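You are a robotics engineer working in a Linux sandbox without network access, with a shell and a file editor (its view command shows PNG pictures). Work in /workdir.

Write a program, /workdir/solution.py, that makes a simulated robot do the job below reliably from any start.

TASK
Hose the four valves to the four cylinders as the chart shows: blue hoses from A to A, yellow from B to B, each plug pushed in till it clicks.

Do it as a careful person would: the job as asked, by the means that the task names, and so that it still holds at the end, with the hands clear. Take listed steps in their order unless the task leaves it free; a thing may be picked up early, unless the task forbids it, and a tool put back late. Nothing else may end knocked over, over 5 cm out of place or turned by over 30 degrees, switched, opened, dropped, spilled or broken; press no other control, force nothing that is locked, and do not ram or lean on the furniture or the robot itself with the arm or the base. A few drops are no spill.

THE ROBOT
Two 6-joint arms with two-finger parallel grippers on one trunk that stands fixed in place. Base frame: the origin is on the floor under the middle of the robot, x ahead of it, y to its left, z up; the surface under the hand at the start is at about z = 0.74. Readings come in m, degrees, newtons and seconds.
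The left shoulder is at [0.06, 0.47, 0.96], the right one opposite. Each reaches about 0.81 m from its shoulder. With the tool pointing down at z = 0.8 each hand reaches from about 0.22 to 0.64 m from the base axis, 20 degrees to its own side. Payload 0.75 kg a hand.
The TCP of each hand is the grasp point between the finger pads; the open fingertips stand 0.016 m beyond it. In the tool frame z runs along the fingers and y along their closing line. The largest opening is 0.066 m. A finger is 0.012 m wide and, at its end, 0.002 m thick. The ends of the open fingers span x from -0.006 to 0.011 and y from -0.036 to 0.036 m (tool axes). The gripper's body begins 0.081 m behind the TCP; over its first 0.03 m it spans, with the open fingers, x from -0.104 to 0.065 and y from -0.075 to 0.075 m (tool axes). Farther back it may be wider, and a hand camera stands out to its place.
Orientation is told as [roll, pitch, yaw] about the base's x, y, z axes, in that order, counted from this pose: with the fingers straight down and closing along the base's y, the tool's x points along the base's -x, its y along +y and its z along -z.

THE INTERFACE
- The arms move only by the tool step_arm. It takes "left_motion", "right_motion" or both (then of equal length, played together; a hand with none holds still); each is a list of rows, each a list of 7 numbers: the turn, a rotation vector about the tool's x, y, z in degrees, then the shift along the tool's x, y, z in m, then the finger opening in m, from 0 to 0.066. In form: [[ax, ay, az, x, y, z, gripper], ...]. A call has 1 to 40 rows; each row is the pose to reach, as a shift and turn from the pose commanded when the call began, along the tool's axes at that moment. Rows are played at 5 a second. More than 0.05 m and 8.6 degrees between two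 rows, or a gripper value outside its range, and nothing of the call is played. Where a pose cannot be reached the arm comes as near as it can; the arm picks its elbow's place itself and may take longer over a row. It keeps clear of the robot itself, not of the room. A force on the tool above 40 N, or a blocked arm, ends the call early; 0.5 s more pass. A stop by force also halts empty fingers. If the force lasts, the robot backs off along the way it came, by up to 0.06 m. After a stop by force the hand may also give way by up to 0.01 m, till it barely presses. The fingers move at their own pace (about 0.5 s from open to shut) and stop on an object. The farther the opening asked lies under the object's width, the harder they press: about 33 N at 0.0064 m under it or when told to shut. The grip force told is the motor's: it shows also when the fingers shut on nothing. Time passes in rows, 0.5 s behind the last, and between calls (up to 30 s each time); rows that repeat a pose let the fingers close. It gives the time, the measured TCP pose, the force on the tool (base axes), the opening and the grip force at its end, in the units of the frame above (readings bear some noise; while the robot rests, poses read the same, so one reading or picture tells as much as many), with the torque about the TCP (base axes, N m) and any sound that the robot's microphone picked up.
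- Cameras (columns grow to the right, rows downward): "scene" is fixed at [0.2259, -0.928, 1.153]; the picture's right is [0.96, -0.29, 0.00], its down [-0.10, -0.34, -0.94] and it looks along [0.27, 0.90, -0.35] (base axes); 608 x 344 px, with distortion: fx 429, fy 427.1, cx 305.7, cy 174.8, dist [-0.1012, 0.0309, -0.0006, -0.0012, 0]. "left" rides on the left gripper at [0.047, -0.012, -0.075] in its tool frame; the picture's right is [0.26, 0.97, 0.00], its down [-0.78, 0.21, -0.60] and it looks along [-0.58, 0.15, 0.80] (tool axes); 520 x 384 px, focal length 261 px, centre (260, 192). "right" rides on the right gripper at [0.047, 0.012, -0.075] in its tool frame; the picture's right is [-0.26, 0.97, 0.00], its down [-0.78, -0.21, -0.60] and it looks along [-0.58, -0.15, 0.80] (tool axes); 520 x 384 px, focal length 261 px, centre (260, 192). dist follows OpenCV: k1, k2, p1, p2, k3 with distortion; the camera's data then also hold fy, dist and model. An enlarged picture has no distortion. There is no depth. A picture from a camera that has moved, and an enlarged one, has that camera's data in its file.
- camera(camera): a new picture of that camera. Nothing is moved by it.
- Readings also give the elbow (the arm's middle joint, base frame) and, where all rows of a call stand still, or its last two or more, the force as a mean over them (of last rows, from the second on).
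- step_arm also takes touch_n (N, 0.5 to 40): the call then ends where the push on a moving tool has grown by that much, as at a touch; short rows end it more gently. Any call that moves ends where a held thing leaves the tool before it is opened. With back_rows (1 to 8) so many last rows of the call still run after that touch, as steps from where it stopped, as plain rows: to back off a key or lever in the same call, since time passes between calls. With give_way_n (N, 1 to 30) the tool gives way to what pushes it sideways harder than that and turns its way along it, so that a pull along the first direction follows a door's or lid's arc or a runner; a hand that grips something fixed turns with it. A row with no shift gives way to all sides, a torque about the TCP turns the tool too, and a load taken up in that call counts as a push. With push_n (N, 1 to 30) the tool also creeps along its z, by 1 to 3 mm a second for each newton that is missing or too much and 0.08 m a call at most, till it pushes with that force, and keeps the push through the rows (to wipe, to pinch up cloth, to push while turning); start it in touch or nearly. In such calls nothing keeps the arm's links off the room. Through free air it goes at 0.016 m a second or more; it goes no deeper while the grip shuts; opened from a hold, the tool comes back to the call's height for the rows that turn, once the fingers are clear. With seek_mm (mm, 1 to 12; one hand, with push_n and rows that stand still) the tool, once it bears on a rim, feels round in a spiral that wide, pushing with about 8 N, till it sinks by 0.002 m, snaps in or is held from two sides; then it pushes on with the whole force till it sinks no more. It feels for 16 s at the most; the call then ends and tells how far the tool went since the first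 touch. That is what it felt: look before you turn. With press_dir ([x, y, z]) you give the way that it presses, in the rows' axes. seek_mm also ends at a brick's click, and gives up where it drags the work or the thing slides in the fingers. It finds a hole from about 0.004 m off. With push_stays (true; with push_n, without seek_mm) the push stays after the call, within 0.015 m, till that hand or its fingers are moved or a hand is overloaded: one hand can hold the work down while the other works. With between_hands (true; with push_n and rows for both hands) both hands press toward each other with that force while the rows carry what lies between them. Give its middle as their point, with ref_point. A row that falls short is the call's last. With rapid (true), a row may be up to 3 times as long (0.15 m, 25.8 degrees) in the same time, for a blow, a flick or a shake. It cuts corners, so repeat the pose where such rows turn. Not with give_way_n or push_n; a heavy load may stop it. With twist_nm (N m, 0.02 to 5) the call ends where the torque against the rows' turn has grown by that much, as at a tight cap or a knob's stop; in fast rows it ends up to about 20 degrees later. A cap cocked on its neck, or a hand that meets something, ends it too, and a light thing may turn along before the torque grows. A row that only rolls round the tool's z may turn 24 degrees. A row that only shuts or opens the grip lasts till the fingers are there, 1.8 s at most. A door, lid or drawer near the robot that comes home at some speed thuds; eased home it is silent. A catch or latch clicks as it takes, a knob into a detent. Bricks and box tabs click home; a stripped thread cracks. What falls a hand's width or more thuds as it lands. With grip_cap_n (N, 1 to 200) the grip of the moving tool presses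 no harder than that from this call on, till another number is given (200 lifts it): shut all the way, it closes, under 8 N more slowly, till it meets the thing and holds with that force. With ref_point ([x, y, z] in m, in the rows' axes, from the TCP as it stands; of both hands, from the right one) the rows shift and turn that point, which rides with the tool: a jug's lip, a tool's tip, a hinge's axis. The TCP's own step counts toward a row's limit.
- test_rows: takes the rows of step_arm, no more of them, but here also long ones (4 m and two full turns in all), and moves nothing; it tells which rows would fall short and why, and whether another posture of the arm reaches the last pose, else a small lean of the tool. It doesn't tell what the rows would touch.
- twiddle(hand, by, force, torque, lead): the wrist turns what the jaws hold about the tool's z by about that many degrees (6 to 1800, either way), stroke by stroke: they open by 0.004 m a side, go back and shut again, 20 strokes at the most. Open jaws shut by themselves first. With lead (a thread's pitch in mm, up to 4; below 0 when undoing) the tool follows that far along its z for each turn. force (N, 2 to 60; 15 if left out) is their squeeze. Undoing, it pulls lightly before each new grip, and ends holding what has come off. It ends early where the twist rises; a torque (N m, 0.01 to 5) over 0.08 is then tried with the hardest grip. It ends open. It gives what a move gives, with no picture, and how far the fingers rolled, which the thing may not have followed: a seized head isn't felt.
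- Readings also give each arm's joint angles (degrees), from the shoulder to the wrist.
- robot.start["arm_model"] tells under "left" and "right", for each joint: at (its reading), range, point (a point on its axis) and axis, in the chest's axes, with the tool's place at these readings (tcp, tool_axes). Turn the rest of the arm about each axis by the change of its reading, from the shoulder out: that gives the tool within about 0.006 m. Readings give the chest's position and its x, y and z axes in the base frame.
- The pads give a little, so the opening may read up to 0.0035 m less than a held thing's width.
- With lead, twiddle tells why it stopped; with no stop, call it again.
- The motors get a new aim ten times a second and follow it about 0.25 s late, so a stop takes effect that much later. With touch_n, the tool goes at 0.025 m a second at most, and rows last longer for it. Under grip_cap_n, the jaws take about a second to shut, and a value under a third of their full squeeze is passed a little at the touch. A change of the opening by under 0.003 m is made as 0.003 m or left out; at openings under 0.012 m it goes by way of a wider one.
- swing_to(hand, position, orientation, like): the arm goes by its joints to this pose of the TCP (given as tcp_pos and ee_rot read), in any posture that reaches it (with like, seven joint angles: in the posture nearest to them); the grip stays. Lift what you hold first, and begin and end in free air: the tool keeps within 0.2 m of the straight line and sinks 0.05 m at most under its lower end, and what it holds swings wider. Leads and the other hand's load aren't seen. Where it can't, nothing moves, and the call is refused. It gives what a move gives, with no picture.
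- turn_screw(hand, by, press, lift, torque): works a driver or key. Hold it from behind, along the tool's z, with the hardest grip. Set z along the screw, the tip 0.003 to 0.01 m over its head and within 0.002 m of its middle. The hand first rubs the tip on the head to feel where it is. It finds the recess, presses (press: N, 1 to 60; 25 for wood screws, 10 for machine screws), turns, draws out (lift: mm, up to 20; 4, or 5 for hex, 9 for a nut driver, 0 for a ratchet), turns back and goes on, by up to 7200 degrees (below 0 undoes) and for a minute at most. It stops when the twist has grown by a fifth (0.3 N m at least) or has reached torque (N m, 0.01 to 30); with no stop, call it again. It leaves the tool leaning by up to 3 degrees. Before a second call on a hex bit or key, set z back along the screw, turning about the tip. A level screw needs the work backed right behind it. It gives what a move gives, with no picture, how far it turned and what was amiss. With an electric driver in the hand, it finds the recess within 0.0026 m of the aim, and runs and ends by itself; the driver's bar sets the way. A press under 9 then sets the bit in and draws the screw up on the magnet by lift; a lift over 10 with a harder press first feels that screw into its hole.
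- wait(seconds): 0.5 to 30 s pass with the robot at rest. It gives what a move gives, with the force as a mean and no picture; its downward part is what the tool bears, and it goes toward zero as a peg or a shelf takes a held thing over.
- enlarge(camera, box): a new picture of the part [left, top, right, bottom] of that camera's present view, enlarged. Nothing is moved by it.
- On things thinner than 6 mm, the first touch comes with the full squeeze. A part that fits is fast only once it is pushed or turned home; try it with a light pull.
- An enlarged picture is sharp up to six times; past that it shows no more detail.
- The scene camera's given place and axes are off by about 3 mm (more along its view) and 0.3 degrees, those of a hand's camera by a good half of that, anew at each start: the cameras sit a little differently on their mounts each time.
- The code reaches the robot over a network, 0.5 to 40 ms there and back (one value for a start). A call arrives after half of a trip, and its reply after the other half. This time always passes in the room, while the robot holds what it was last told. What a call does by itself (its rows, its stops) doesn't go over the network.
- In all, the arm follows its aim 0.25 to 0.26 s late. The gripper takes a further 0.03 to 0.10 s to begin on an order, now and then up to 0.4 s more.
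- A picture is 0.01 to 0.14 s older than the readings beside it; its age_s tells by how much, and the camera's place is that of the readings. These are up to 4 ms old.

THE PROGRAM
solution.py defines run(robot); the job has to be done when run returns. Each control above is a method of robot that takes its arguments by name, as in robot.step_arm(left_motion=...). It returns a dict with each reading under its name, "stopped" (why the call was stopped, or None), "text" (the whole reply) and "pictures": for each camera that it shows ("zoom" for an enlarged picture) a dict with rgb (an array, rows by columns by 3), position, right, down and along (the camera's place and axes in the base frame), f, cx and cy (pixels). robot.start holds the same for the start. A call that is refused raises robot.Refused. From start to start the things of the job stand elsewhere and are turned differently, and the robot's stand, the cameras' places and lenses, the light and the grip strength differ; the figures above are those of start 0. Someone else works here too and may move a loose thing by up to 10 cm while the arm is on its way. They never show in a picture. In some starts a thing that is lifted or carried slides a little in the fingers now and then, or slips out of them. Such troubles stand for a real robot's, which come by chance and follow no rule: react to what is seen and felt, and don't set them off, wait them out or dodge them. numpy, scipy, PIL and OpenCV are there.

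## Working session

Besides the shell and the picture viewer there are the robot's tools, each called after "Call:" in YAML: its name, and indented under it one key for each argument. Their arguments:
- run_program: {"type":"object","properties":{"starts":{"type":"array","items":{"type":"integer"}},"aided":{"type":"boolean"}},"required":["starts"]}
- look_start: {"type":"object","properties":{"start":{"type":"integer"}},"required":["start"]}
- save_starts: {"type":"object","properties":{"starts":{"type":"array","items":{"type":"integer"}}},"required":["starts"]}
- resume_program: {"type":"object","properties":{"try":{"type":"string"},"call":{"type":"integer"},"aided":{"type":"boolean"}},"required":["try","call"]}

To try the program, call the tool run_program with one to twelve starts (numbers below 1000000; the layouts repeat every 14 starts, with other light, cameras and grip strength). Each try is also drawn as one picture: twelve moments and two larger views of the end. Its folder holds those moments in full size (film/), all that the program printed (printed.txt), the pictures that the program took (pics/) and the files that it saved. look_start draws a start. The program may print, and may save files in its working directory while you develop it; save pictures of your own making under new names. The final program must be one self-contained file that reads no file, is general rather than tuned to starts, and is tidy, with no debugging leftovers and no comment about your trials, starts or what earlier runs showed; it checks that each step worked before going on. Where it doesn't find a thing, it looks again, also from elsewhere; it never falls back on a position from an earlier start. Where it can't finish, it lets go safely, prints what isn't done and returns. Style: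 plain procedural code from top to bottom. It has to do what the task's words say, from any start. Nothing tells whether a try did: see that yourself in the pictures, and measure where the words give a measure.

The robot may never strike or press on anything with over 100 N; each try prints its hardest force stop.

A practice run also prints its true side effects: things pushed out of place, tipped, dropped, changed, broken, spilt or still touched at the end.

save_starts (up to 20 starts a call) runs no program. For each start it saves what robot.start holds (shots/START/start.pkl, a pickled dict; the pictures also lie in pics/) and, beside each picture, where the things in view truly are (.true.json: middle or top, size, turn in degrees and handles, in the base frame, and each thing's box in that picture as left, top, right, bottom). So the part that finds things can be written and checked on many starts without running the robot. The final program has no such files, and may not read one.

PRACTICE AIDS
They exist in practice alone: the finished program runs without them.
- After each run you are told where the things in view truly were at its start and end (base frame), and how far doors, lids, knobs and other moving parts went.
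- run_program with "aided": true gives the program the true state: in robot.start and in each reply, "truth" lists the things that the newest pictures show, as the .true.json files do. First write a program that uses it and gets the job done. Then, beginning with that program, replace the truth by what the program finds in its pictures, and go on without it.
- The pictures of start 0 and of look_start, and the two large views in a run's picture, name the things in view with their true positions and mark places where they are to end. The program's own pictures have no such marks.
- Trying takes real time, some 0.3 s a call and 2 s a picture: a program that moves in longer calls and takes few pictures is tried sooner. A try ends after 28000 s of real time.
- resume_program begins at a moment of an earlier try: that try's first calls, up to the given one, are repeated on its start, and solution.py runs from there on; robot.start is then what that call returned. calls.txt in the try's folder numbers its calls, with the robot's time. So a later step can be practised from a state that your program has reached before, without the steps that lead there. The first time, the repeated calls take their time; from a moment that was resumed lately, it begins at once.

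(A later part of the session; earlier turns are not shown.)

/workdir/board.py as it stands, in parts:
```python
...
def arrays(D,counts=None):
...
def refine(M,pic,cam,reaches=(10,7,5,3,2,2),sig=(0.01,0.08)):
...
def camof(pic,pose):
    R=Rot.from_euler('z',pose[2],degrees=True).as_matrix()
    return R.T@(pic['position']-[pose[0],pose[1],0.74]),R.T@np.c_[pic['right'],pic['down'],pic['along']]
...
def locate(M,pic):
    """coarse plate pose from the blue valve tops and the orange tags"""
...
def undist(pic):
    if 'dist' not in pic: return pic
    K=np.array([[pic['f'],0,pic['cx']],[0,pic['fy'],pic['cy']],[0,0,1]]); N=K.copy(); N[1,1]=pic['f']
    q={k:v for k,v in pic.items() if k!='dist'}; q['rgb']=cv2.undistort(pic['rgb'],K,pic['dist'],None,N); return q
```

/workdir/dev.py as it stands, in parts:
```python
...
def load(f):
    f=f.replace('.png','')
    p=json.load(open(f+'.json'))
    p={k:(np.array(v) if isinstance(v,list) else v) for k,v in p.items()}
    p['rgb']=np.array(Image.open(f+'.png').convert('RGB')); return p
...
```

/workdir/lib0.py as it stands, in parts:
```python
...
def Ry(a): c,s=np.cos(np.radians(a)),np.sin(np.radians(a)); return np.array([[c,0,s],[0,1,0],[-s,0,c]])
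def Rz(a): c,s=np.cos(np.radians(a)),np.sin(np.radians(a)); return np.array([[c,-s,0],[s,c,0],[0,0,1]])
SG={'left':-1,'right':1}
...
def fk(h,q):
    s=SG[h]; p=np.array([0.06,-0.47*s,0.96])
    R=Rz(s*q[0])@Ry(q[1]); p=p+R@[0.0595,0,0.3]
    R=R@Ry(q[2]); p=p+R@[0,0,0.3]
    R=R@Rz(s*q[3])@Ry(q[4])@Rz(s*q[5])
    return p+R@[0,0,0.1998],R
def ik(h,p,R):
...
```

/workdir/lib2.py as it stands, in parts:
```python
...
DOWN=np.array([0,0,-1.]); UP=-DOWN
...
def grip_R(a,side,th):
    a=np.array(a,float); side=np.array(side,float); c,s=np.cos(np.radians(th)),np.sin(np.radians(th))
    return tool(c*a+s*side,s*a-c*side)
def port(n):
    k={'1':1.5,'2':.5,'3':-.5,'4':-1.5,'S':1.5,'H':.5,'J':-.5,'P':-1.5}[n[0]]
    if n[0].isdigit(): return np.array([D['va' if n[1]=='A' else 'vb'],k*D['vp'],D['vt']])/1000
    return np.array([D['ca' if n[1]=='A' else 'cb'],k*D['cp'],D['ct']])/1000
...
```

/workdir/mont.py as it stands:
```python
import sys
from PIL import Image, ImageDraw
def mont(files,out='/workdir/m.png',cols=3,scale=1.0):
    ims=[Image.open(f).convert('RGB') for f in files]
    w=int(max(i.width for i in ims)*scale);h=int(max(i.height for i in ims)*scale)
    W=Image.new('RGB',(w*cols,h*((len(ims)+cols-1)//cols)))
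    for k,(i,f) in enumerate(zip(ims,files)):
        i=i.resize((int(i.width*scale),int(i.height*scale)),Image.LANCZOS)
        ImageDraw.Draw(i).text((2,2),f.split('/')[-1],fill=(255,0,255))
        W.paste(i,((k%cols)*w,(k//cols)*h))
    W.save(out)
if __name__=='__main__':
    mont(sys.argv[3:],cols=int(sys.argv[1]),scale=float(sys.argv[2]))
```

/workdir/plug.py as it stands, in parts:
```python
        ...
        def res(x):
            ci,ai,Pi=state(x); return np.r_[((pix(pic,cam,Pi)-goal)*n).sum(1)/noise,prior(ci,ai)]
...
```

View /workdir/start0/pics/000_scene.png

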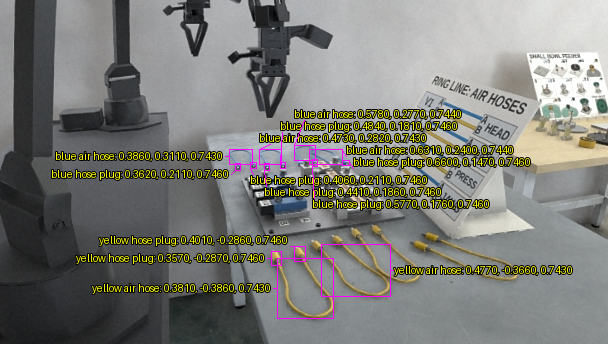

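View /workdir/runs/009_start3/pics/122_zoom.png

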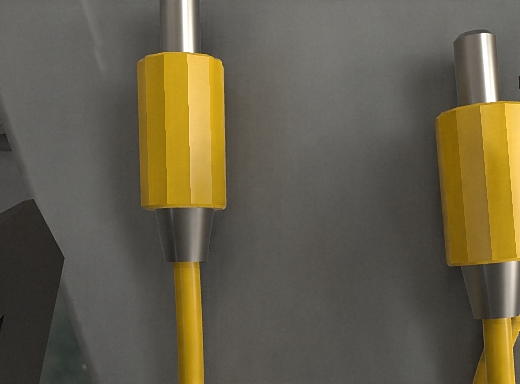

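```bash
cd /workdir && cat > fitq.py <<'EOF'
from dev import *
from board import *
from lib0 import *
import pickle,sys
from scipy.optimize import least_squares
pose,obs=pickle.load(open(sys.argv[1]+'/obs.pkl','rb'))
print(pose,len(obs),[o[0][0] for o in obs])
def lever(h,q):
    # gravity torque proxies
    s=SG[h]; p=np.array([0.06,-0.47*s,0.96]); ax=[];pts=[];ms=[]
    R=Rz(s*q[0]); ax.append((p,np.array([0,0,s*1.]))); ax.append((p,R[:,1])); R=R@Ry(q[1]); e=p+R@[0.0595,0,0.3]; ms.append(((p+e)/2,1.0,1))
    ax.append((e,R[:,1])); R=R@Ry(q[2]); w=e+R@[0,0,0.3]; ms.append(((e+w)/2,0.8,3))
    ax.append((w,s*R[:,2])); R=R@Rz(s*q[3]); ax.append((w,R[:,1])); R=R@Ry(q[4]); ax.append((w,s*R[:,2])); ms.append((w+R[:,2]*0.08,0.9,5))
    return np.array([sum(m*np.cross(c-a,[0,0,-9.81])@d for c,m,k in ms if k>=j) for j,(a,d) in enumerate(ax)])
def run(feats,verbose=True):
    names=[]
    def model(x,o):
        h,q,qc,F,Mo,cp,cR,cam=o; k=0 if h=='left' else 1; y=x[6+k*60:66+k*60]
        dq=y[:6].copy()
        if 'grav' in feats: dq+=y[12:18]*lever(h,q)
        if 'scale' in feats: dq+=y[18:24]*(q-[60,15,70,0,90,0])/60
        if 'play' in feats: dq+=y[24:30]*np.tanh((qc-q)/0.3)
        if 'sgn' in feats: dq+=y[30:36]*np.tanh(lever(h,q)/0.1)
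        if 'sin' in feats: dq+=y[36:42]*np.sin(np.radians(q))+y[42:48]*np.cos(np.radians(q))
        p,R=fk(h,q+dq)
        if 'base' in feats:
            B=Rot.from_rotvec(y[51:54],degrees=True).as_matrix(); s=np.array([0.06,-0.47*SG[h],0.96]); p=s+B@(p-s)+y[48:51]/1000; R=B@R
        return p+R@(cp+y[6:9]/1000),R@Rot.from_rotvec(y[9:12],degrees=True).as_matrix()@cR
    sig=np.r_[30,30,1,0.2,0.2,5,np.tile(np.r_[[3]*6,[2]*3,[0.25]*3,[1]*6,[1]*6,[.5]*6,[.5]*6,[1]*12,[3]*3,[1]*3,[1]*6],2)]
    def errs(x):
        B=Rot.from_rotvec(x[3:6],degrees=True).as_matrix(); t=np.array([pose[0],pose[1],0.74])+x[:3]/1000; E=[]
        for o in obs:
            p,R=model(x,o); cam=o[-1]; P=np.array([0.13,0,0.04])
            X=(P-cam[0])@cam[1]
            E.append(np.r_[(p+R@X-(t+B@P))*1000,Rot.from_matrix(R@(B@cam[1]).T).as_rotvec(degrees=True)])
        return np.array(E)
    s=least_squares(lambda x:np.r_[(errs(x)/[1,1,1,.2,.2,.2]).ravel(),x/sig],np.zeros(126),loss='soft_l1',max_nfev=15)
    E=errs(s.x); print(feats,'rms',np.sqrt((E**2).mean(0)).round(2),'med',np.median(abs(E),0).round(2))
    if verbose:
        print(' board',s.x[:6].round(2))
        for k in (0,1):
            y=s.x[6+k*60:66+k*60].reshape(-1,6)
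            for i,r in enumerate(y):
                if abs(r).max()>1e-3: print('  ',k,i,r.round(2))
    return E
E=run([]); print(E.round(1))
for f in (['grav'],['scale'],['play'],['sin'],['base']): run(f)
EOF
time python3 fitq.py runs/009_start3
```

```text
[ 0.3122 -0.1249  2.    ] 29 ['l', 'l', 'l', 'l', 'l', 'l', 'l', 'l', 'l', 'l', 'l', 'l', 'l', 'l', 'l', 'r', 'r', 'r', 'r', 'r', 'r', 'r', 'r', 'r', 'r', 'r', 'r', 'r', 'r']
[] rms [0.39 0.4  0.23 0.08 0.09 0.06] med [0.25 0.18 0.17 0.06 0.05 0.03]
 board [ 1.9  30.65  2.92 -0.1  -0.28  0.54]
   0 0 [-1.4  -0.45  0.48  1.01  0.58 -1.33]
   0 1 [ 0.09  1.5  -0.4  -0.29 -0.06 -0.01]
   1 0 [-0.85 -0.49 -0.07  4.42 -2.74  0.67]
   1 1 [ 0.47  0.76  0.16 -0.21  0.16 -0.  ]
[[ 0.5  0.1 -0.3 -0.  -0.   0.1]
 [ 1.1  0.1  0.2 -0.1  0.   0. ]
 [-0.3 -0.   0.2  0.1  0.1 -0. ]
 [ 0.4  0.2  0.  -0.1  0.   0.1]
 [ 0.3 -0.6  0.6  0.1  0.2 -0.1]
 [ 0.3  0.2  0.1 -0.1  0.   0. ]
 [ 0.8 -0.6  0.4  0.1  0.2 -0.1]
 [ 0.1  0.  -0.2  0.1  0.   0. ]
 [ 0.  -0.2  0.1  0.   0.   0. ]
 [ 0.  -0.1 -0.4 -0.  -0.1  0.1]
 [-0.6  0.1 -0.2  0.1  0.  -0. ]
 [-0.1 -0.1  0.2  0.   0.  -0. ]
 [-0.4 -0.6 -0.1  0.  -0.1  0.1]
 [ 0.6 -1.2  0.4  0.2  0.2  0. ]
 [-0.2 -0.4  0.2  0.1 -0.   0.1]
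 [-0.1  0.3 -0.2 -0.  -0.1 -0. ]
 [ 0.1  0.1 -0.2 -0.1  0.1 -0.1]
 [-0.2  0.4  0.2 -0.1 -0.   0. ]
 [ 0.3 -0.1  0.1 -0.1  0.1 -0.1]
 [-0.   0.2  0.1 -0.1  0.  -0. ]
 [-0.3  0.4 -0.  -0.1 -0.   0. ]
 [ 0.6 -0.8  0.3 -0.1 -0.1 -0.1]
 [-0.  -0.1 -0.  -0.  -0.  -0. ]
 [-0.1 -0.6  0.2 -0.1  0.  -0.1]
 [-0.2  0.4 -0.3 -0.  -0.1  0. ]
 [-0.   0.6  0.   0.1 -0.   0.1]
 [ 0.1  0.   0.1 -0.1 -0.2 -0.1]
 [-0.2  0.   0.2 -0.  -0.1  0. ]
 [-0.5  0.  -0.2 -0.  -0.1 -0. ]]
['grav'] rms [0.31 0.39 0.3  0.06 0.11 0.06] med [0.21 0.25 0.21 0.04 0.07 0.03]
 board [-0.47 24.62  0.9  -0.35 -0.15  0.38]
   0 0 [-0.98 -0.1   0.28  1.17  0.5  -1.1 ]
   0 1 [-0.29  1.45  2.9  -0.28 -0.05 -0.  ]
   0 2 [-0.   -0.01 -0.04  0.06  0.22  0.  ]
   1 0 [-1.11 -1.62  1.2   4.34 -2.92  0.55]
   1 1 [ 0.78  0.43  0.82 -0.26  0.16  0.  ]
   1 2 [-0.    0.07 -0.02  0.61 -0.07  0.  ]
['scale'] rms [0.3  0.47 0.42 0.09 0.13 0.07] med [0.2  0.27 0.28 0.05 0.06 0.04]
 board [-1.5  16.08  0.51 -0.69 -0.12  0.22]
   0 0 [-0.58  1.   -1.44  1.19  0.63 -0.8 ]
   0 1 [-0.79  1.28  1.89 -0.26 -0.04 -0.  ]
   0 3 [-0.4  -0.14  0.4   0.24  0.11 -0.05]
   1 0 [-1.5  -2.06  2.54  4.23 -3.19  0.17]
   1 1 [ 1.    0.25  0.2  -0.24  0.21  0.  ]
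   1 3 [ 0.65  0.68 -0.43 -0.47 -0.39  0.1 ]
['play'] rms [1.18 1.62 2.11 0.12 0.15 0.1 ] med [0.62 0.73 0.75 0.07 0.07 0.07]
 board [ 0.1   8.79  0.12 -1.06 -0.11  0.31]
   0 0 [-0.44  2.01 -2.31  1.33  0.71 -0.64]
   0 1 [-1.57  1.35  3.53 -0.28 -0.06 -0.01]
   0 4 [0.01 0.36 0.22 0.25 0.02 0.06]
   1 0 [-2.26 -2.38  2.52  4.12 -3.1  -0.55]
   1 1 [ 1.56 -0.33 -1.73 -0.2   0.2   0.01]
   1 4 [-0.03 -0.22 -0.35 -0.25  0.1  -0.  ]
['sin'] rms [0.28 0.28 0.19 0.06 0.07 0.06] med [0.17 0.14 0.12 0.04 0.04 0.03]
 board [-0.93 26.03  2.6  -0.26 -0.17  0.37]
   0 0 [-0.78 -0.23  0.13  1.01  0.58 -1.1 ]
   0 1 [-0.3   1.36  0.61 -0.28 -0.05 -0.01]
   0 6 [-0.22  0.   -0.01  0.04  0.03 -0.  ]
   0 7 [-0.05  0.02 -0.06  0.07  0.01  0.02]
   1 0 [-0.99 -1.02  1.01  4.33 -2.82  0.67]
   1 1 [ 0.53  0.77  0.13 -0.22  0.19 -0.  ]
   1 6 [ 0.23  0.23 -0.03 -0.15 -0.08  0.07]
   1 7 [-0.25 -0.28  0.21  0.06  0.13  0.  ]
['base'] rms [0.18 0.18 0.21 0.04 0.04 0.03] med [0.14 0.12 0.14 0.02 0.02 0.01]
 board [-0.44 29.29  0.29 -0.02  0.03  0.69]
   0 0 [-1.02 -0.13  0.16  1.11  0.67 -0.9 ]
   0 1 [-0.64  1.23 -0.07 -0.27  0.   -0.01]
   0 8 [ 0.09  1.72 -0.99  0.1  -0.03  0.11]
   1 0 [-0.63 -0.48 -0.04  4.24 -2.71  0.68]
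   1 1 [ 0.4   1.07  0.46 -0.14  0.17 -0.01]
   1 8 [-0.09 -2.08 -1.79  0.32  0.45 -0.07]
real	0m42.954s
user	0m51.064s
sys	0m0.088s
```

```bash
cd /workdir
ls runs/002_start0/pics runs/003_start0/pics runs/008_start0/pics runs/007_start0/pics | grep -v json | tr '\n' ' '
```

```text
runs/002_start0/pics: 000_left.png 000_right.png 000_scene.png  runs/003_start0/pics: 000_left.png 000_right.png 000_scene.png 003_right.png 004_zoom.png 005_zoom.png 006_zoom.png 010_zoom.png 011_zoom.png 013_zoom.png 014_zoom.png  runs/007_start0/pics: 000_left.png 000_right.png 000_scene.png 007_right.png 011_zoom.png 015_zoom.png 021_right.png 026_right.png 030_right.png 031_zoom.png 033_zoom.png 036_zoom.png 037_zoom.png  runs/008_start0/pics: 000_left.png 000_right.png 000_scene.png 007_left.png 011_left.png 013_left.png 017_scene.png 018_left.png 020_zoom.png 024_scene.png 026_right.png 030_right.png 031_scene.png 033_right.png 034_zoom.png 036_right.png 037_zoom.png 
```

```bash
cd /workdir && python3 mont.py 3 0.9 runs/003_start0/pics/{004_zoom,005_zoom,010_zoom,013_zoom}.png runs/007_start0/pics/{031_zoom,036_zoom,030_right}.png runs/008_start0/pics/{031_scene,034_zoom}.png
```

```text
(no output)
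```

View /workdir/m.png

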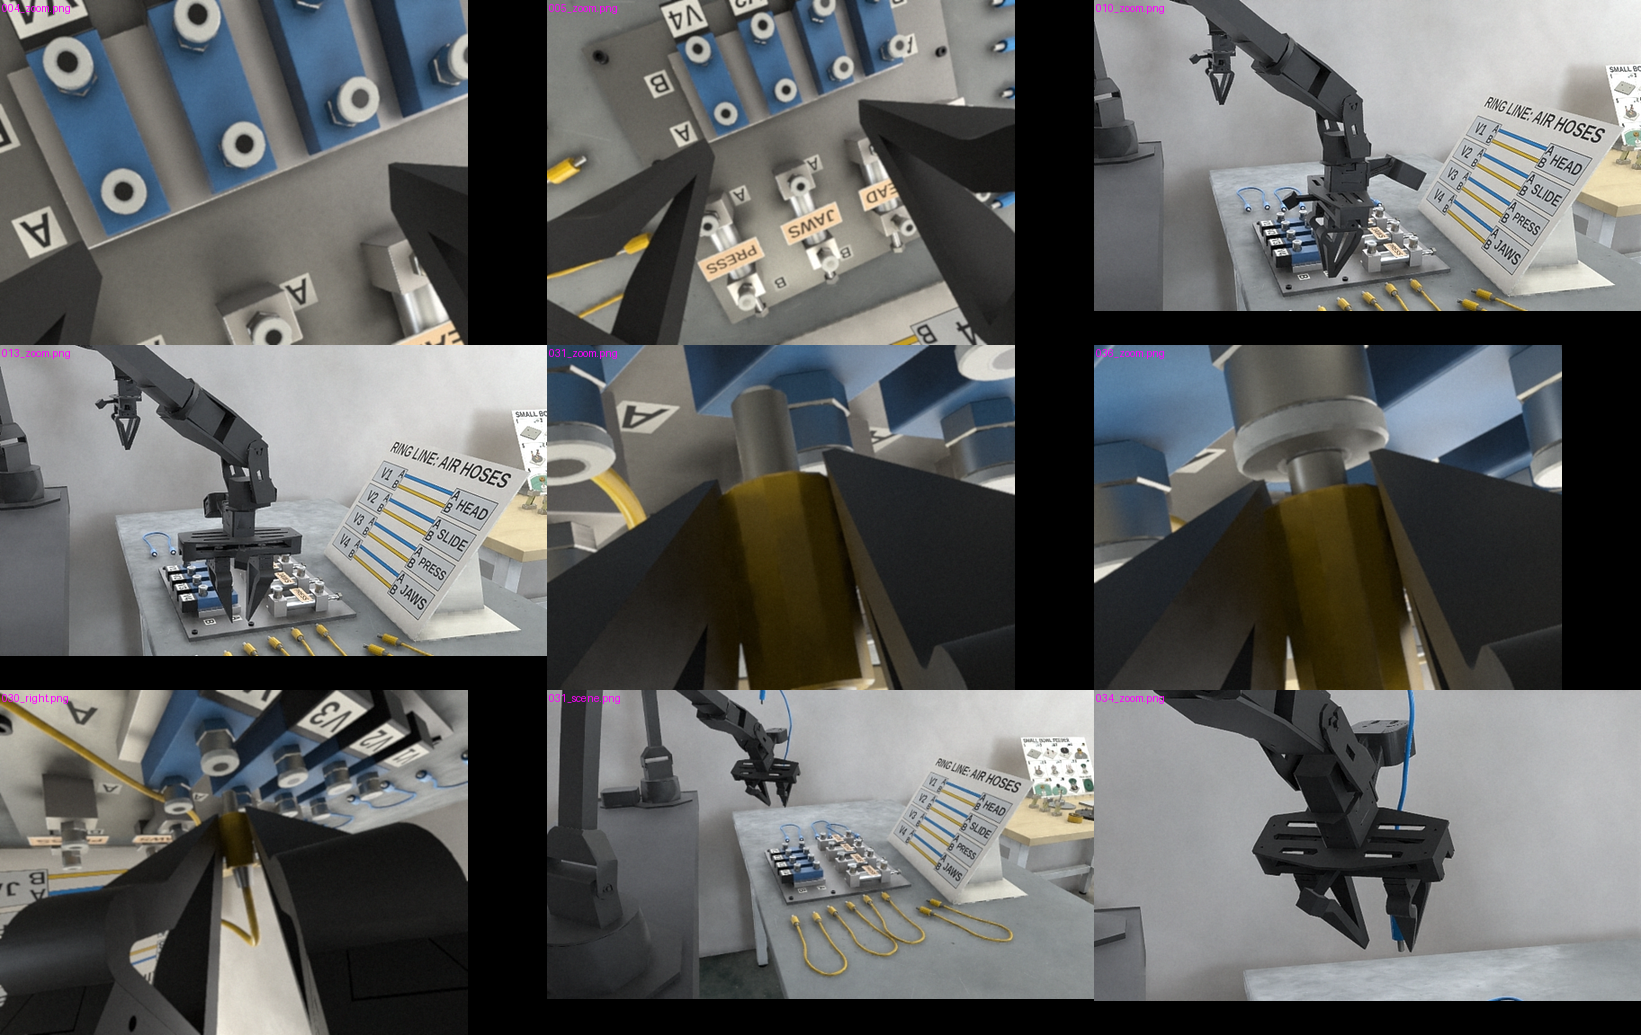

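```bash
cd /workdir && cat > t.py <<'EOF'
from dev import *
from board import *
from lib0 import *
import pickle
M=arrays(D); out={}
for s in range(14):
    S=pickle.load(open(f'shots/{s}/start.pkl','rb')); res=[]
    for h in ('left','right','scene'):
        pic=undist(S['pictures'][h]); ps=locate(M,pic)[1]
        c=[refine(M,pic,camof(pic,ps+[dx,dy,0])) for dx,dy in ((0,0),(0,.048),(0,-.048))]
        cam,info=max(c,key=lambda x:x[1]['good'])
        R=np.c_[pic['right'],pic['down'],pic['along']]@cam[1].T
        res.append((h[0],round(info['good']/max(info['n'],1),2),(pic['position']-R@cam[0]).round(3)[:2],Rot.from_matrix(R).as_rotvec(degrees=True).round(1)[2]))
    print(s,res)
EOF
python3 t.py 2>&1 | sed 's/np.float64//g; s/array//g'
```

```text
0 [('l', (0.38), ([ 0.349, -0.04 ]), (-0.9)), ('r', (0.61), ([ 0.353, -0.037]), (0.4)), ('s', (0.55), ([ 0.364, -0.054]), (-0.5))]
1 [('l', (0.62), ([ 0.25 , -0.052]), (-1.3)), ('r', (0.78), ([ 0.268, -0.05 ]), (-0.8)), ('s', (0.54), ([ 0.254, -0.063]), (0.1))]
2 [('l', (0.66), ([0.283, 0.016]), (-3.4)), ('r', (0.69), ([0.328, 0.003]), (-0.3)), ('s', (0.62), ([ 0.309, -0.007]), (-0.4))]
3 [('l', (0.55), ([ 0.315, -0.106]), (0.6)), ('r', (0.77), ([ 0.314, -0.144]), (1.7)), ('s', (0.65), ([ 0.304, -0.101]), (-0.1))]
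4 [('l', (0.55), ([ 0.253, -0.087]), (-0.1)), ('r', (0.83), ([ 0.266, -0.109]), (-0.6)), ('s', (0.56), ([ 0.254, -0.105]), (0.2))]
5 [('l', (0.15), ([ 0.374, -0.039]), (6.7)), ('r', (0.64), ([ 0.357, -0.005]), (-1.4)), ('s', (0.56), ([ 0.354, -0.005]), (0.1))]
6 [('l', (0.67), ([0.305, 0.007]), (-0.7)), ('r', (0.6), ([ 0.306, -0.004]), (-3.4)), ('s', (0.57), ([0.311, 0.003]), (-0.3))]
7 [('l', (0.58), ([ 0.256, -0.063]), (0.2)), ('r', (0.74), ([ 0.27, -0.05]), (1.2)), ('s', (0.53), ([ 0.252, -0.06 ]), (-0.2))]
8 [('l', (0.51), ([ 0.316, -0.043]), (2.5)), ('r', (0.66), ([ 0.331, -0.067]), (-2.9)), ('s', (0.64), ([ 0.306, -0.054]), (-0.1))]
9 [('l', (0.75), ([0.221, 0.043]), (-4.0)), ('r', (0.75), ([0.244, 0.056]), (0.8)), ('s', (0.37), ([0.258, 0.03 ]), (-1.7))]
10 [('l', (0.89), ([0.256, 0.039]), (0.3)), ('r', (0.66), ([0.27 , 0.047]), (-4.5)), ('s', (0.55), ([0.26 , 0.046]), (-0.1))]
11 [('l', (0.59), ([0.254, 0.05 ]), (0.5)), ('r', (0.74), ([0.24 , 0.046]), (2.2)), ('s', (0.64), ([0.251, 0.054]), (0.5))]
12 [('l', (0.52), ([ 0.367, -0.116]), (3.0)), ('r', (0.66), ([ 0.369, -0.114]), (1.7)), ('s', (0.54), ([ 0.36 , -0.105]), (-0.4))]
13 [('l', (0.08), ([0.314, 0.015]), (28.5)), ('r', (0.68), ([ 0.303, -0.036]), (-1.4)), ('s', (0.59), ([ 0.304, -0.051]), (-0.1))]
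```

```bash
cd /workdir && python3 mont.py 3 0.9 $(for i in 1 2 3 4 5 6 7 8 9 10 11 12; do ls shots/$i/pics/*scene.png; done)
```

```text
(no output)
```

View /workdir/m.png

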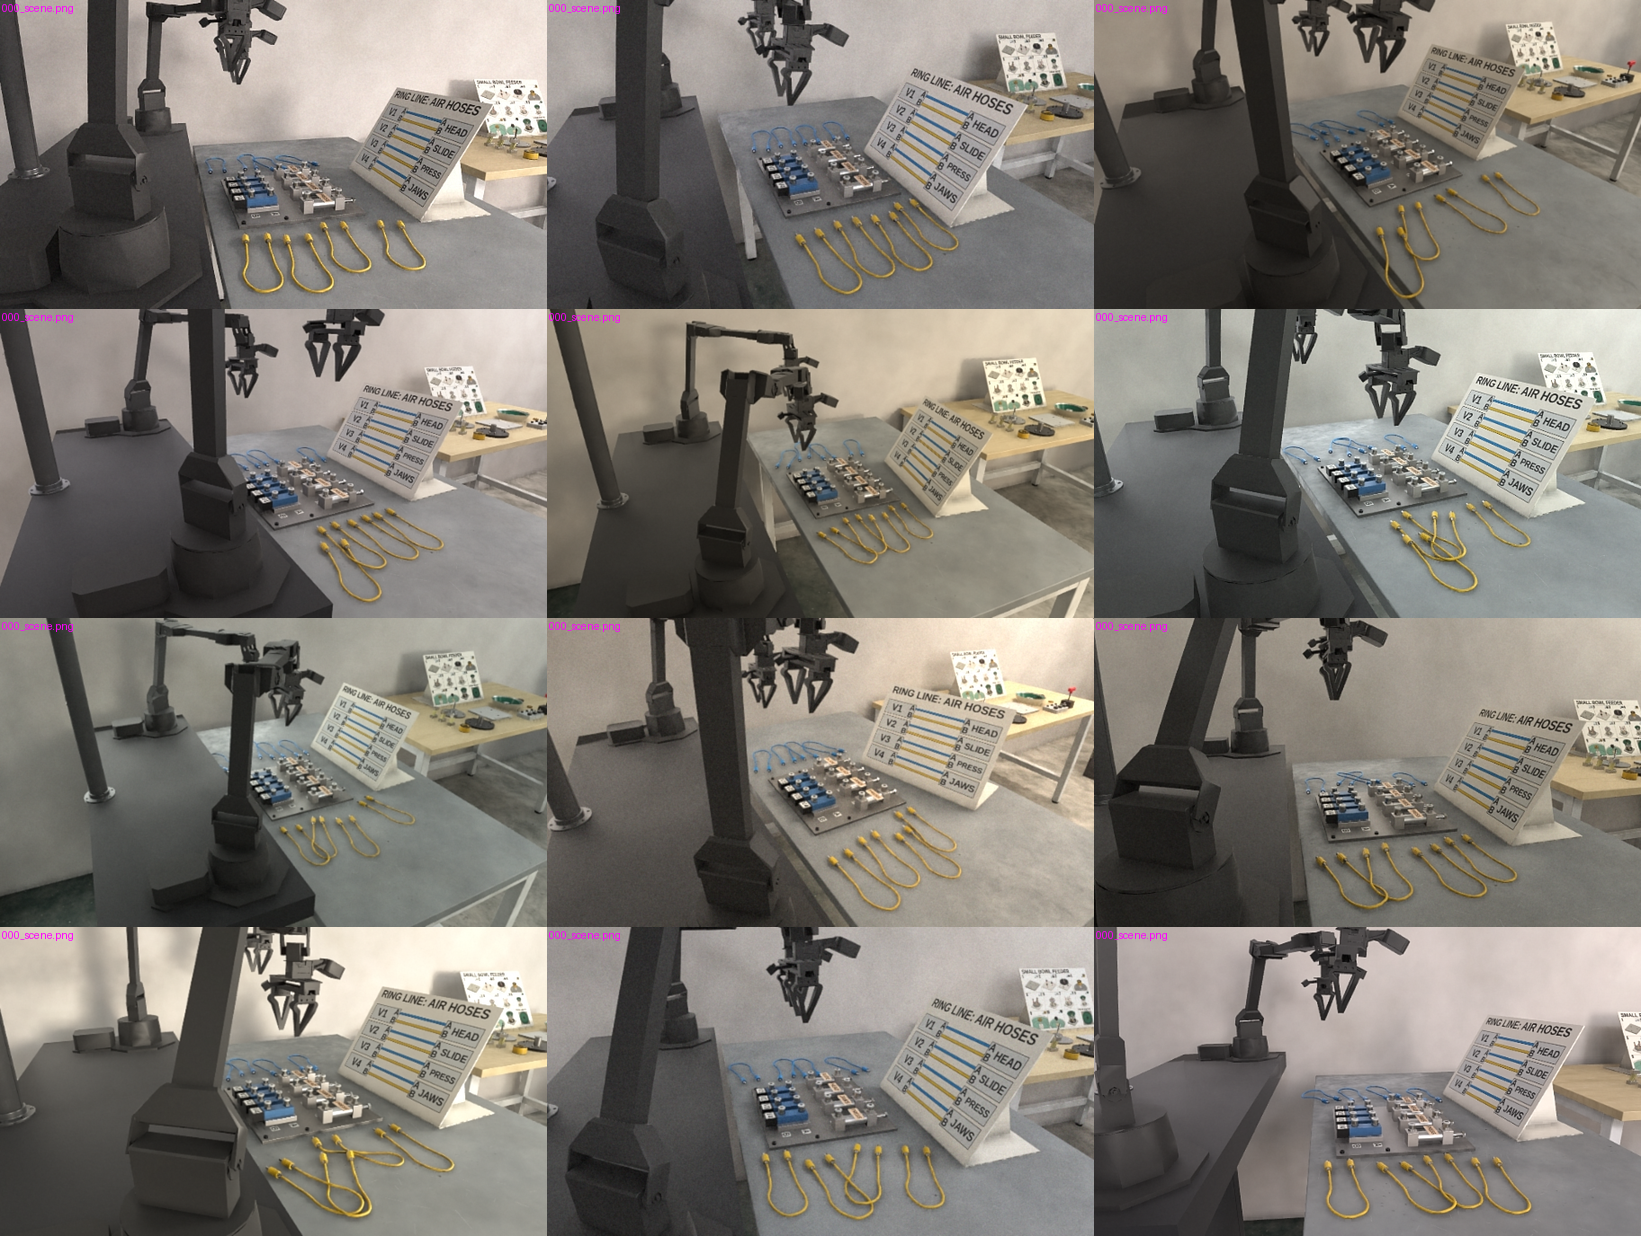

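```bash
cd /workdir && cat lib0.py board.py lib2.py > tl.py && cat > t.py <<'EOF'
from tl import *
def ok(h,P,az,th):
    u=np.array([np.cos(np.radians(az)),np.sin(np.radians(az)),0]); R=grip_R(DOWN,u,th)
    for dz in (0.008,0.05):
        p=P+[0,0,dz]-R@[0.007,0,0.016]; c=ik(h,p,R)
        c=[q for q in c if q[2]>33 and abs(q[3])<150 and abs(q[4])>8]
        if not c: return False
    return True
for x0,y0 in ((.355,-.1),(.355,0),(.305,-.05),(.255,-.1),(.255,.05)):
    print(x0,y0)
    for n in '1234SHJP':
        line=''
        for l in 'AB':
            P=port(n+l)+[x0,y0,.74]
            for h in SG:
                az=[a for a in range(-120,121,5) if ok(h,P,a,48)]
                line+=f'{n}{l}{h[0]} '+(f'{min(az):4d}..{max(az):4d}' if az else '   -      ')+'   '
        print('  ',line)
EOF
python3 t.py
```

```text
0.355 -0.1
   1Al -120..  15   1Ar  -35.. 120   1Bl -120..  20   1Br  -40.. 120   
   2Al -105..   0   2Ar  -50.. 120   2Bl -120..   5   2Br  -60.. 120   
   3Al  -90.. -20   3Ar  -65.. 120   3Bl -105.. -15   3Br  -80.. 120   
   4Al    -         4Ar  -85.. 120   4Bl  -85.. -35   4Br -105.. 120   
   SAl -105..  20   SAr   -5.. 100   SBl  -80..   0   SBr   20..  65   
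   HAl  -85.. -10   HAr  -30.. 115   HBl    -         HBr  -10..  85   
   JAl    -         JAr  -55.. 120   JBl    -         JBr  -35.. 100   
   PAl    -         PAr  -80.. 120   PBl    -         PBr  -55.. 105   
0.355 0
   1Al -120..  50   1Ar    0.. 110   1Bl -120..  55   1Br   -5.. 120   
   2Al -120..  30   2Ar  -15.. 120   2Bl -120..  40   2Br  -20.. 120   
   3Al -120..  15   3Ar  -30.. 120   3Bl -120..  20   3Br  -40.. 120   
   4Al -110..   0   4Ar  -50.. 120   4Bl -120..   5   4Br  -55.. 120   
   SAl -120..  50   SAr   50..  55   SBl  -95..  30   SBr    -         
   HAl -110..  25   HAr    5..  95   HBl  -85..   5   HBr   30..  55   
   JAl  -95..  -5   JAr  -25.. 110   JBl  -55.. -30   JBr   -5..  85   
   PAl  -55.. -50   PAr  -50.. 120   PBl    -         PBr  -30..  95   
0.305 -0.05
   1Al -120..  40   1Ar  -25.. 120   1Bl -120..  45   1Br  -30.. 120   
   2Al -120..  20   2Ar  -40.. 120   2Bl -120..  25   2Br  -45.. 120   
   3Al -120..   5   3Ar  -60.. 120   3Bl -120..  10   3Br  -70.. 120   
   4Al -110.. -15   4Ar  -80.. 120   4Bl -120.. -10   4Br  -95.. 120   
   SAl -120..  45   SAr    5.. 100   SBl -105..  25   SBr   25..  70   
   HAl -115..  15   HAr  -25.. 120   HBl  -90..   0   HBr  -10..  95   
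   JAl  -95.. -10   JAr  -50.. 120   JBl  -60.. -35   JBr  -35.. 110   
   PAl    -         PAr  -75.. 120   PBl    -         PBr  -55.. 120   
0.255 -0.1
   1Al -120..  25   1Ar  -50.. 120   1Bl -120..  30   1Br  -55.. 120   
   2Al -120..  10   2Ar  -70.. 120   2Bl -120..  15   2Br  -80.. 120   
   3Al -120.. -10   3Ar -100.. 120   3Bl -120..  -5   3Br -115.. 120   
   4Al -105.. -30   4Ar -120.. 120   4Bl -115.. -25   4Br -120.. 120   
   SAl -120..  35   SAr  -20.. 120   SBl -115..  20   SBr  -10.. 105   
   HAl -120..   5   HAr  -50.. 120   HBl  -95..  -5   HBr  -35.. 120   
   JAl  -95.. -25   JAr  -80.. 120   JBl    -         JBr  -60.. 120   
   PAl    -         PAr -120.. 120   PBl    -         PBr  -85.. 120   
0.255 0.05
   1Al -120.. 100   1Ar    5.. 120   1Bl -120.. 115   1Br    5.. 120   
   2Al -120..  70   2Ar  -10.. 120   2Bl -120..  80   2Br  -15.. 120   
   3Al -120..  50   3Ar  -30.. 120   3Bl -120..  55   3Br  -30.. 120   
   4Al -120..  30   4Ar  -45.. 120   4Bl -120..  35   4Br  -50.. 120   
   SAl -120..  95   SAr   40..  80   SBl -120..  70   SBr    -         
   HAl -120..  60   HAr    5.. 110   HBl -120..  45   HBr   20..  85   
   JAl -120..  30   JAr  -25.. 120   JBl -110..  20   JBr  -10.. 105   
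   PAl -115..   5   PAr  -55.. 120   PBl  -90.. -10   PBr  -40.. 120   
```

```bash
cd /workdir
cat > fitq2.py <<'EOF'
from dev import *
from board import *
from lib0 import *
import pickle,sys
from scipy.optimize import least_squares
pose,obs=pickle.load(open(sys.argv[1]+'/obs.pkl','rb'))
def run(scale,base,link=0):
    def model(x,o):
        h,q,qc,F,Mo,cp,cR,cam=o; k=0 if h=='left' else 1; y=x[7+k*18:25+k*18]
        p,R=fk(h,q+y[:6])
        B=Rot.from_rotvec(y[15:18]*base,degrees=True).as_matrix(); s=np.array([0.06,-0.47*SG[h],0.96]); p=s+B@(p-s)+y[12:15]/1000*base; R=B@R
        return p+R@(cp+y[6:9]/1000),R@Rot.from_rotvec(y[9:12],degrees=True).as_matrix()@cR
    sig=np.r_[30,30,1,0.1,0.1,5,2,np.tile(np.r_[[3]*6,[2]*3,[0.25]*3,[2]*3,[.3]*3],2)]
    def errs(x):
        B=Rot.from_rotvec(x[3:6],degrees=True).as_matrix(); t=np.array([pose[0],pose[1],0.74])+x[:3]/1000; E=[]; k=1+x[6]/100*scale
        for o in obs:
            p,R=model(x,o); cam=o[-1]; P=np.array([0.13,0,0.04])
            X=(P-cam[0])@cam[1]*k
            E.append(np.r_[(p+R@X-(t+B@P*k))*1000,Rot.from_matrix(R@(B@cam[1]).T).as_rotvec(degrees=True)])
        return np.array(E)
    s=least_squares(lambda x:np.r_[(errs(x)/[.3,.3,.3,.06,.06,.06]).ravel(),x/sig],np.zeros(43),method='lm')
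    E=errs(s.x); print(scale,base,'cost',round(s.cost,1),'rms',np.sqrt((E**2).mean(0)).round(2)); print(' board',s.x[:7].round(2)); print(s.x[7:].reshape(-1,6).round(2))
run(0,0);run(1,0);run(0,1);run(1,1)
EOF
time python3 fitq2.py runs/009_start3
```

```text
0 0 cost 109.8 rms [0.27 0.31 0.26 0.06 0.08 0.05]
 board [ 2.05 29.02  4.44 -0.22 -0.35  0.52  0.  ]
[[-1.31 -0.61  0.41  1.    0.66 -1.28]
 [-0.21  1.52  0.5  -0.3  -0.06 -0.  ]
 [ 0.    0.    0.    0.    0.    0.  ]
 [-0.91 -0.62 -0.05  4.33 -2.61  0.64]
 [ 0.44  0.74 -0.87 -0.19  0.17 -0.  ]
 [ 0.    0.    0.    0.    0.    0.  ]]
1 0 cost 109.2 rms [0.27 0.31 0.25 0.06 0.08 0.05]
 board [ 2.21 28.96  4.52 -0.22 -0.35  0.51 -0.17]
[[-1.31 -0.61  0.4   1.    0.66 -1.28]
 [-0.36  1.56  0.96 -0.3  -0.06 -0.  ]
 [ 0.    0.    0.    0.    0.    0.  ]
 [-0.91 -0.63 -0.03  4.32 -2.61  0.65]
 [ 0.27  0.7  -0.37 -0.19  0.17 -0.  ]
 [ 0.    0.    0.    0.    0.    0.  ]]
0 1 cost 38.8 rms [0.18 0.18 0.21 0.04 0.04 0.03]
 board [-0.61 29.51  0.72 -0.04 -0.    0.68  0.  ]
[[-1.08 -0.12  0.15  1.12  0.68 -0.89]
 [-0.73  1.21 -0.16 -0.28  0.01 -0.  ]
 [ 0.06  2.24 -1.1   0.07 -0.07  0.01]
 [-0.62 -0.44 -0.09  4.26 -2.68  0.76]
 [ 0.31  1.14  0.2  -0.15  0.19 -0.01]
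 [-0.05 -2.38 -1.8   0.29  0.37 -0.01]]
1 1 cost 38.3 rms [0.17 0.19 0.2  0.04 0.04 0.03]
 board [-0.44 29.45  0.75 -0.04 -0.    0.68 -0.15]
[[-1.08 -0.13  0.15  1.11  0.68 -0.89]
 [-0.86  1.25  0.22 -0.28  0.01 -0.  ]
 [ 0.05  2.18 -1.16  0.07 -0.07  0.01]
 [-0.63 -0.45 -0.07  4.26 -2.69  0.76]
 [ 0.18  1.09  0.66 -0.15  0.19 -0.01]
 [-0.05 -2.31 -1.83  0.3   0.37 -0.01]]
real	0m5.426s
user	0m4.942s
sys	0m0.151s
```

```bash
cd /workdir && python3 - <<'EOF'
import json,glob,pickle
t=json.load(open(glob.glob('shots/0/pics/*scene.true.json')[0]))
t=t if isinstance(t,list) else t.get('things',t)
for x in t[:5]: print(x)
S=pickle.load(open('shots/0/start.pkl','rb')); print(S.keys()); print({k:(v if k!='rgb' else v.shape) for k,v in S['pictures']['left'].items()})
EOF
tail -20 runs/007_start0/printed.txt | cut -c1-420; grep -n -i seek runs/007_start0/calls.txt | cut -c1-300
```

```text
{'name': 'blue air hose', 'centre': [0.386, 0.311, 0.743], 'corners': [[0.406, 0.23, 0.746], [0.403, 0.373, 0.742], [0.364, 0.369, 0.742], [0.362, 0.231, 0.746]], 'top_z': 0.746, 'box': [229, 149, 252, 164]}
{'name': 'blue hose plug', 'centre': [0.362, 0.211, 0.746], 'size': [0.013, 0.013, 0.041], 'yaw': 5.0, 'tilt': 90, 'foot_top_z': [0.74, 0.753], 'box': [235, 163, 240, 170]}
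{'name': 'blue hose plug', 'centre': [0.406, 0.211, 0.746], 'size': [0.013, 0.013, 0.041], 'yaw': 13.0, 'tilt': 90, 'foot_top_z': [0.74, 0.753], 'box': [250, 162, 256, 168]}
{'name': 'blue air hose', 'centre': [0.473, 0.282, 0.743], 'corners': [[0.496, 0.343, 0.742], [0.458, 0.342, 0.742], [0.443, 0.205, 0.746], [0.487, 0.2, 0.746]], 'top_z': 0.746, 'box': [259, 149, 281, 164]}
{'name': 'blue hose plug', 'centre': [0.441, 0.186, 0.746], 'size': [0.013, 0.013, 0.041], 'yaw': 0.0, 'tilt': 90, 'foot_top_z': [0.74, 0.753], 'box': [264, 163, 269, 170]}
dict_keys(['stopped', 'text', 'time_s', 'left_tcp_pos', 'left_ee_rot', 'left_force', 'left_moment', 'left_opening', 'left_finger_force', 'left_joint angles', 'left_elbow', 'right_tcp_pos', 'right_ee_rot', 'right_force', 'right_moment', 'right_opening', 'right_finger_force', 'right_joint angles', 'right_elbow', 'chest position', 'chest axes', 'pictures', 'arm_model'])
{'position': array([0.2249, 0.0875, 1.1573]), 'right': array([-0.2517,  0.9675,  0.0235]), 'down': array([0.7847, 0.1898, 0.5902]), 'along': array([ 0.5666,  0.167 , -0.807 ]), 'f': 260.9, 'cx': 260.0, 'cy': 192.0, 'age_s': 0.033, 'rgb': (384, 520, 3)}
left_mean force: [2.11, -1.4, 0.36]
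left_moment: [0.01, 0.14, 0.02]
left_opening: 0.066
left_finger_force: 0.0
left_joint angles: [16.5, -20.1, 0.0, 113.4, -0.1, 87.6, 16.6]
left_elbow: [0.0151, 0.483, 1.2619]
right_tcp_pos: [0.3984, -0.1262, 0.8164]
right_ee_rot: [0.3, -51.3, 46.2]
right_force: [-2.8, -1.3, 1.0]
right_mean force: [-0.76, -0.88, 10.03]
right_moment: [0.09, -0.14, -0.01]
right_opening: 0.0116
right_finger_force: 33.1
right_joint angles: [44.9, 25.6, 0.0, 125.9, -3.2, -22.8, 2.1]
right_elbow: [0.1899, -0.3409, 1.205]
right joints allow a turn about the tool's z of: [170.0, -180.0]
the right tool went since the first touch: [-0.0004, -0.0024, -0.0078]
chest position: [-0.0001, -0.0001, 0.9599]
chest axes: [[1.0, 0.0, 0.0002], [0.0, 1.0, 0.0001], [-0.0002, -0.0001, 1.0]]
stopped in row 2 (right hand): it sank and bears again, or is held from two sides; the commanded pose is now the measured one
```

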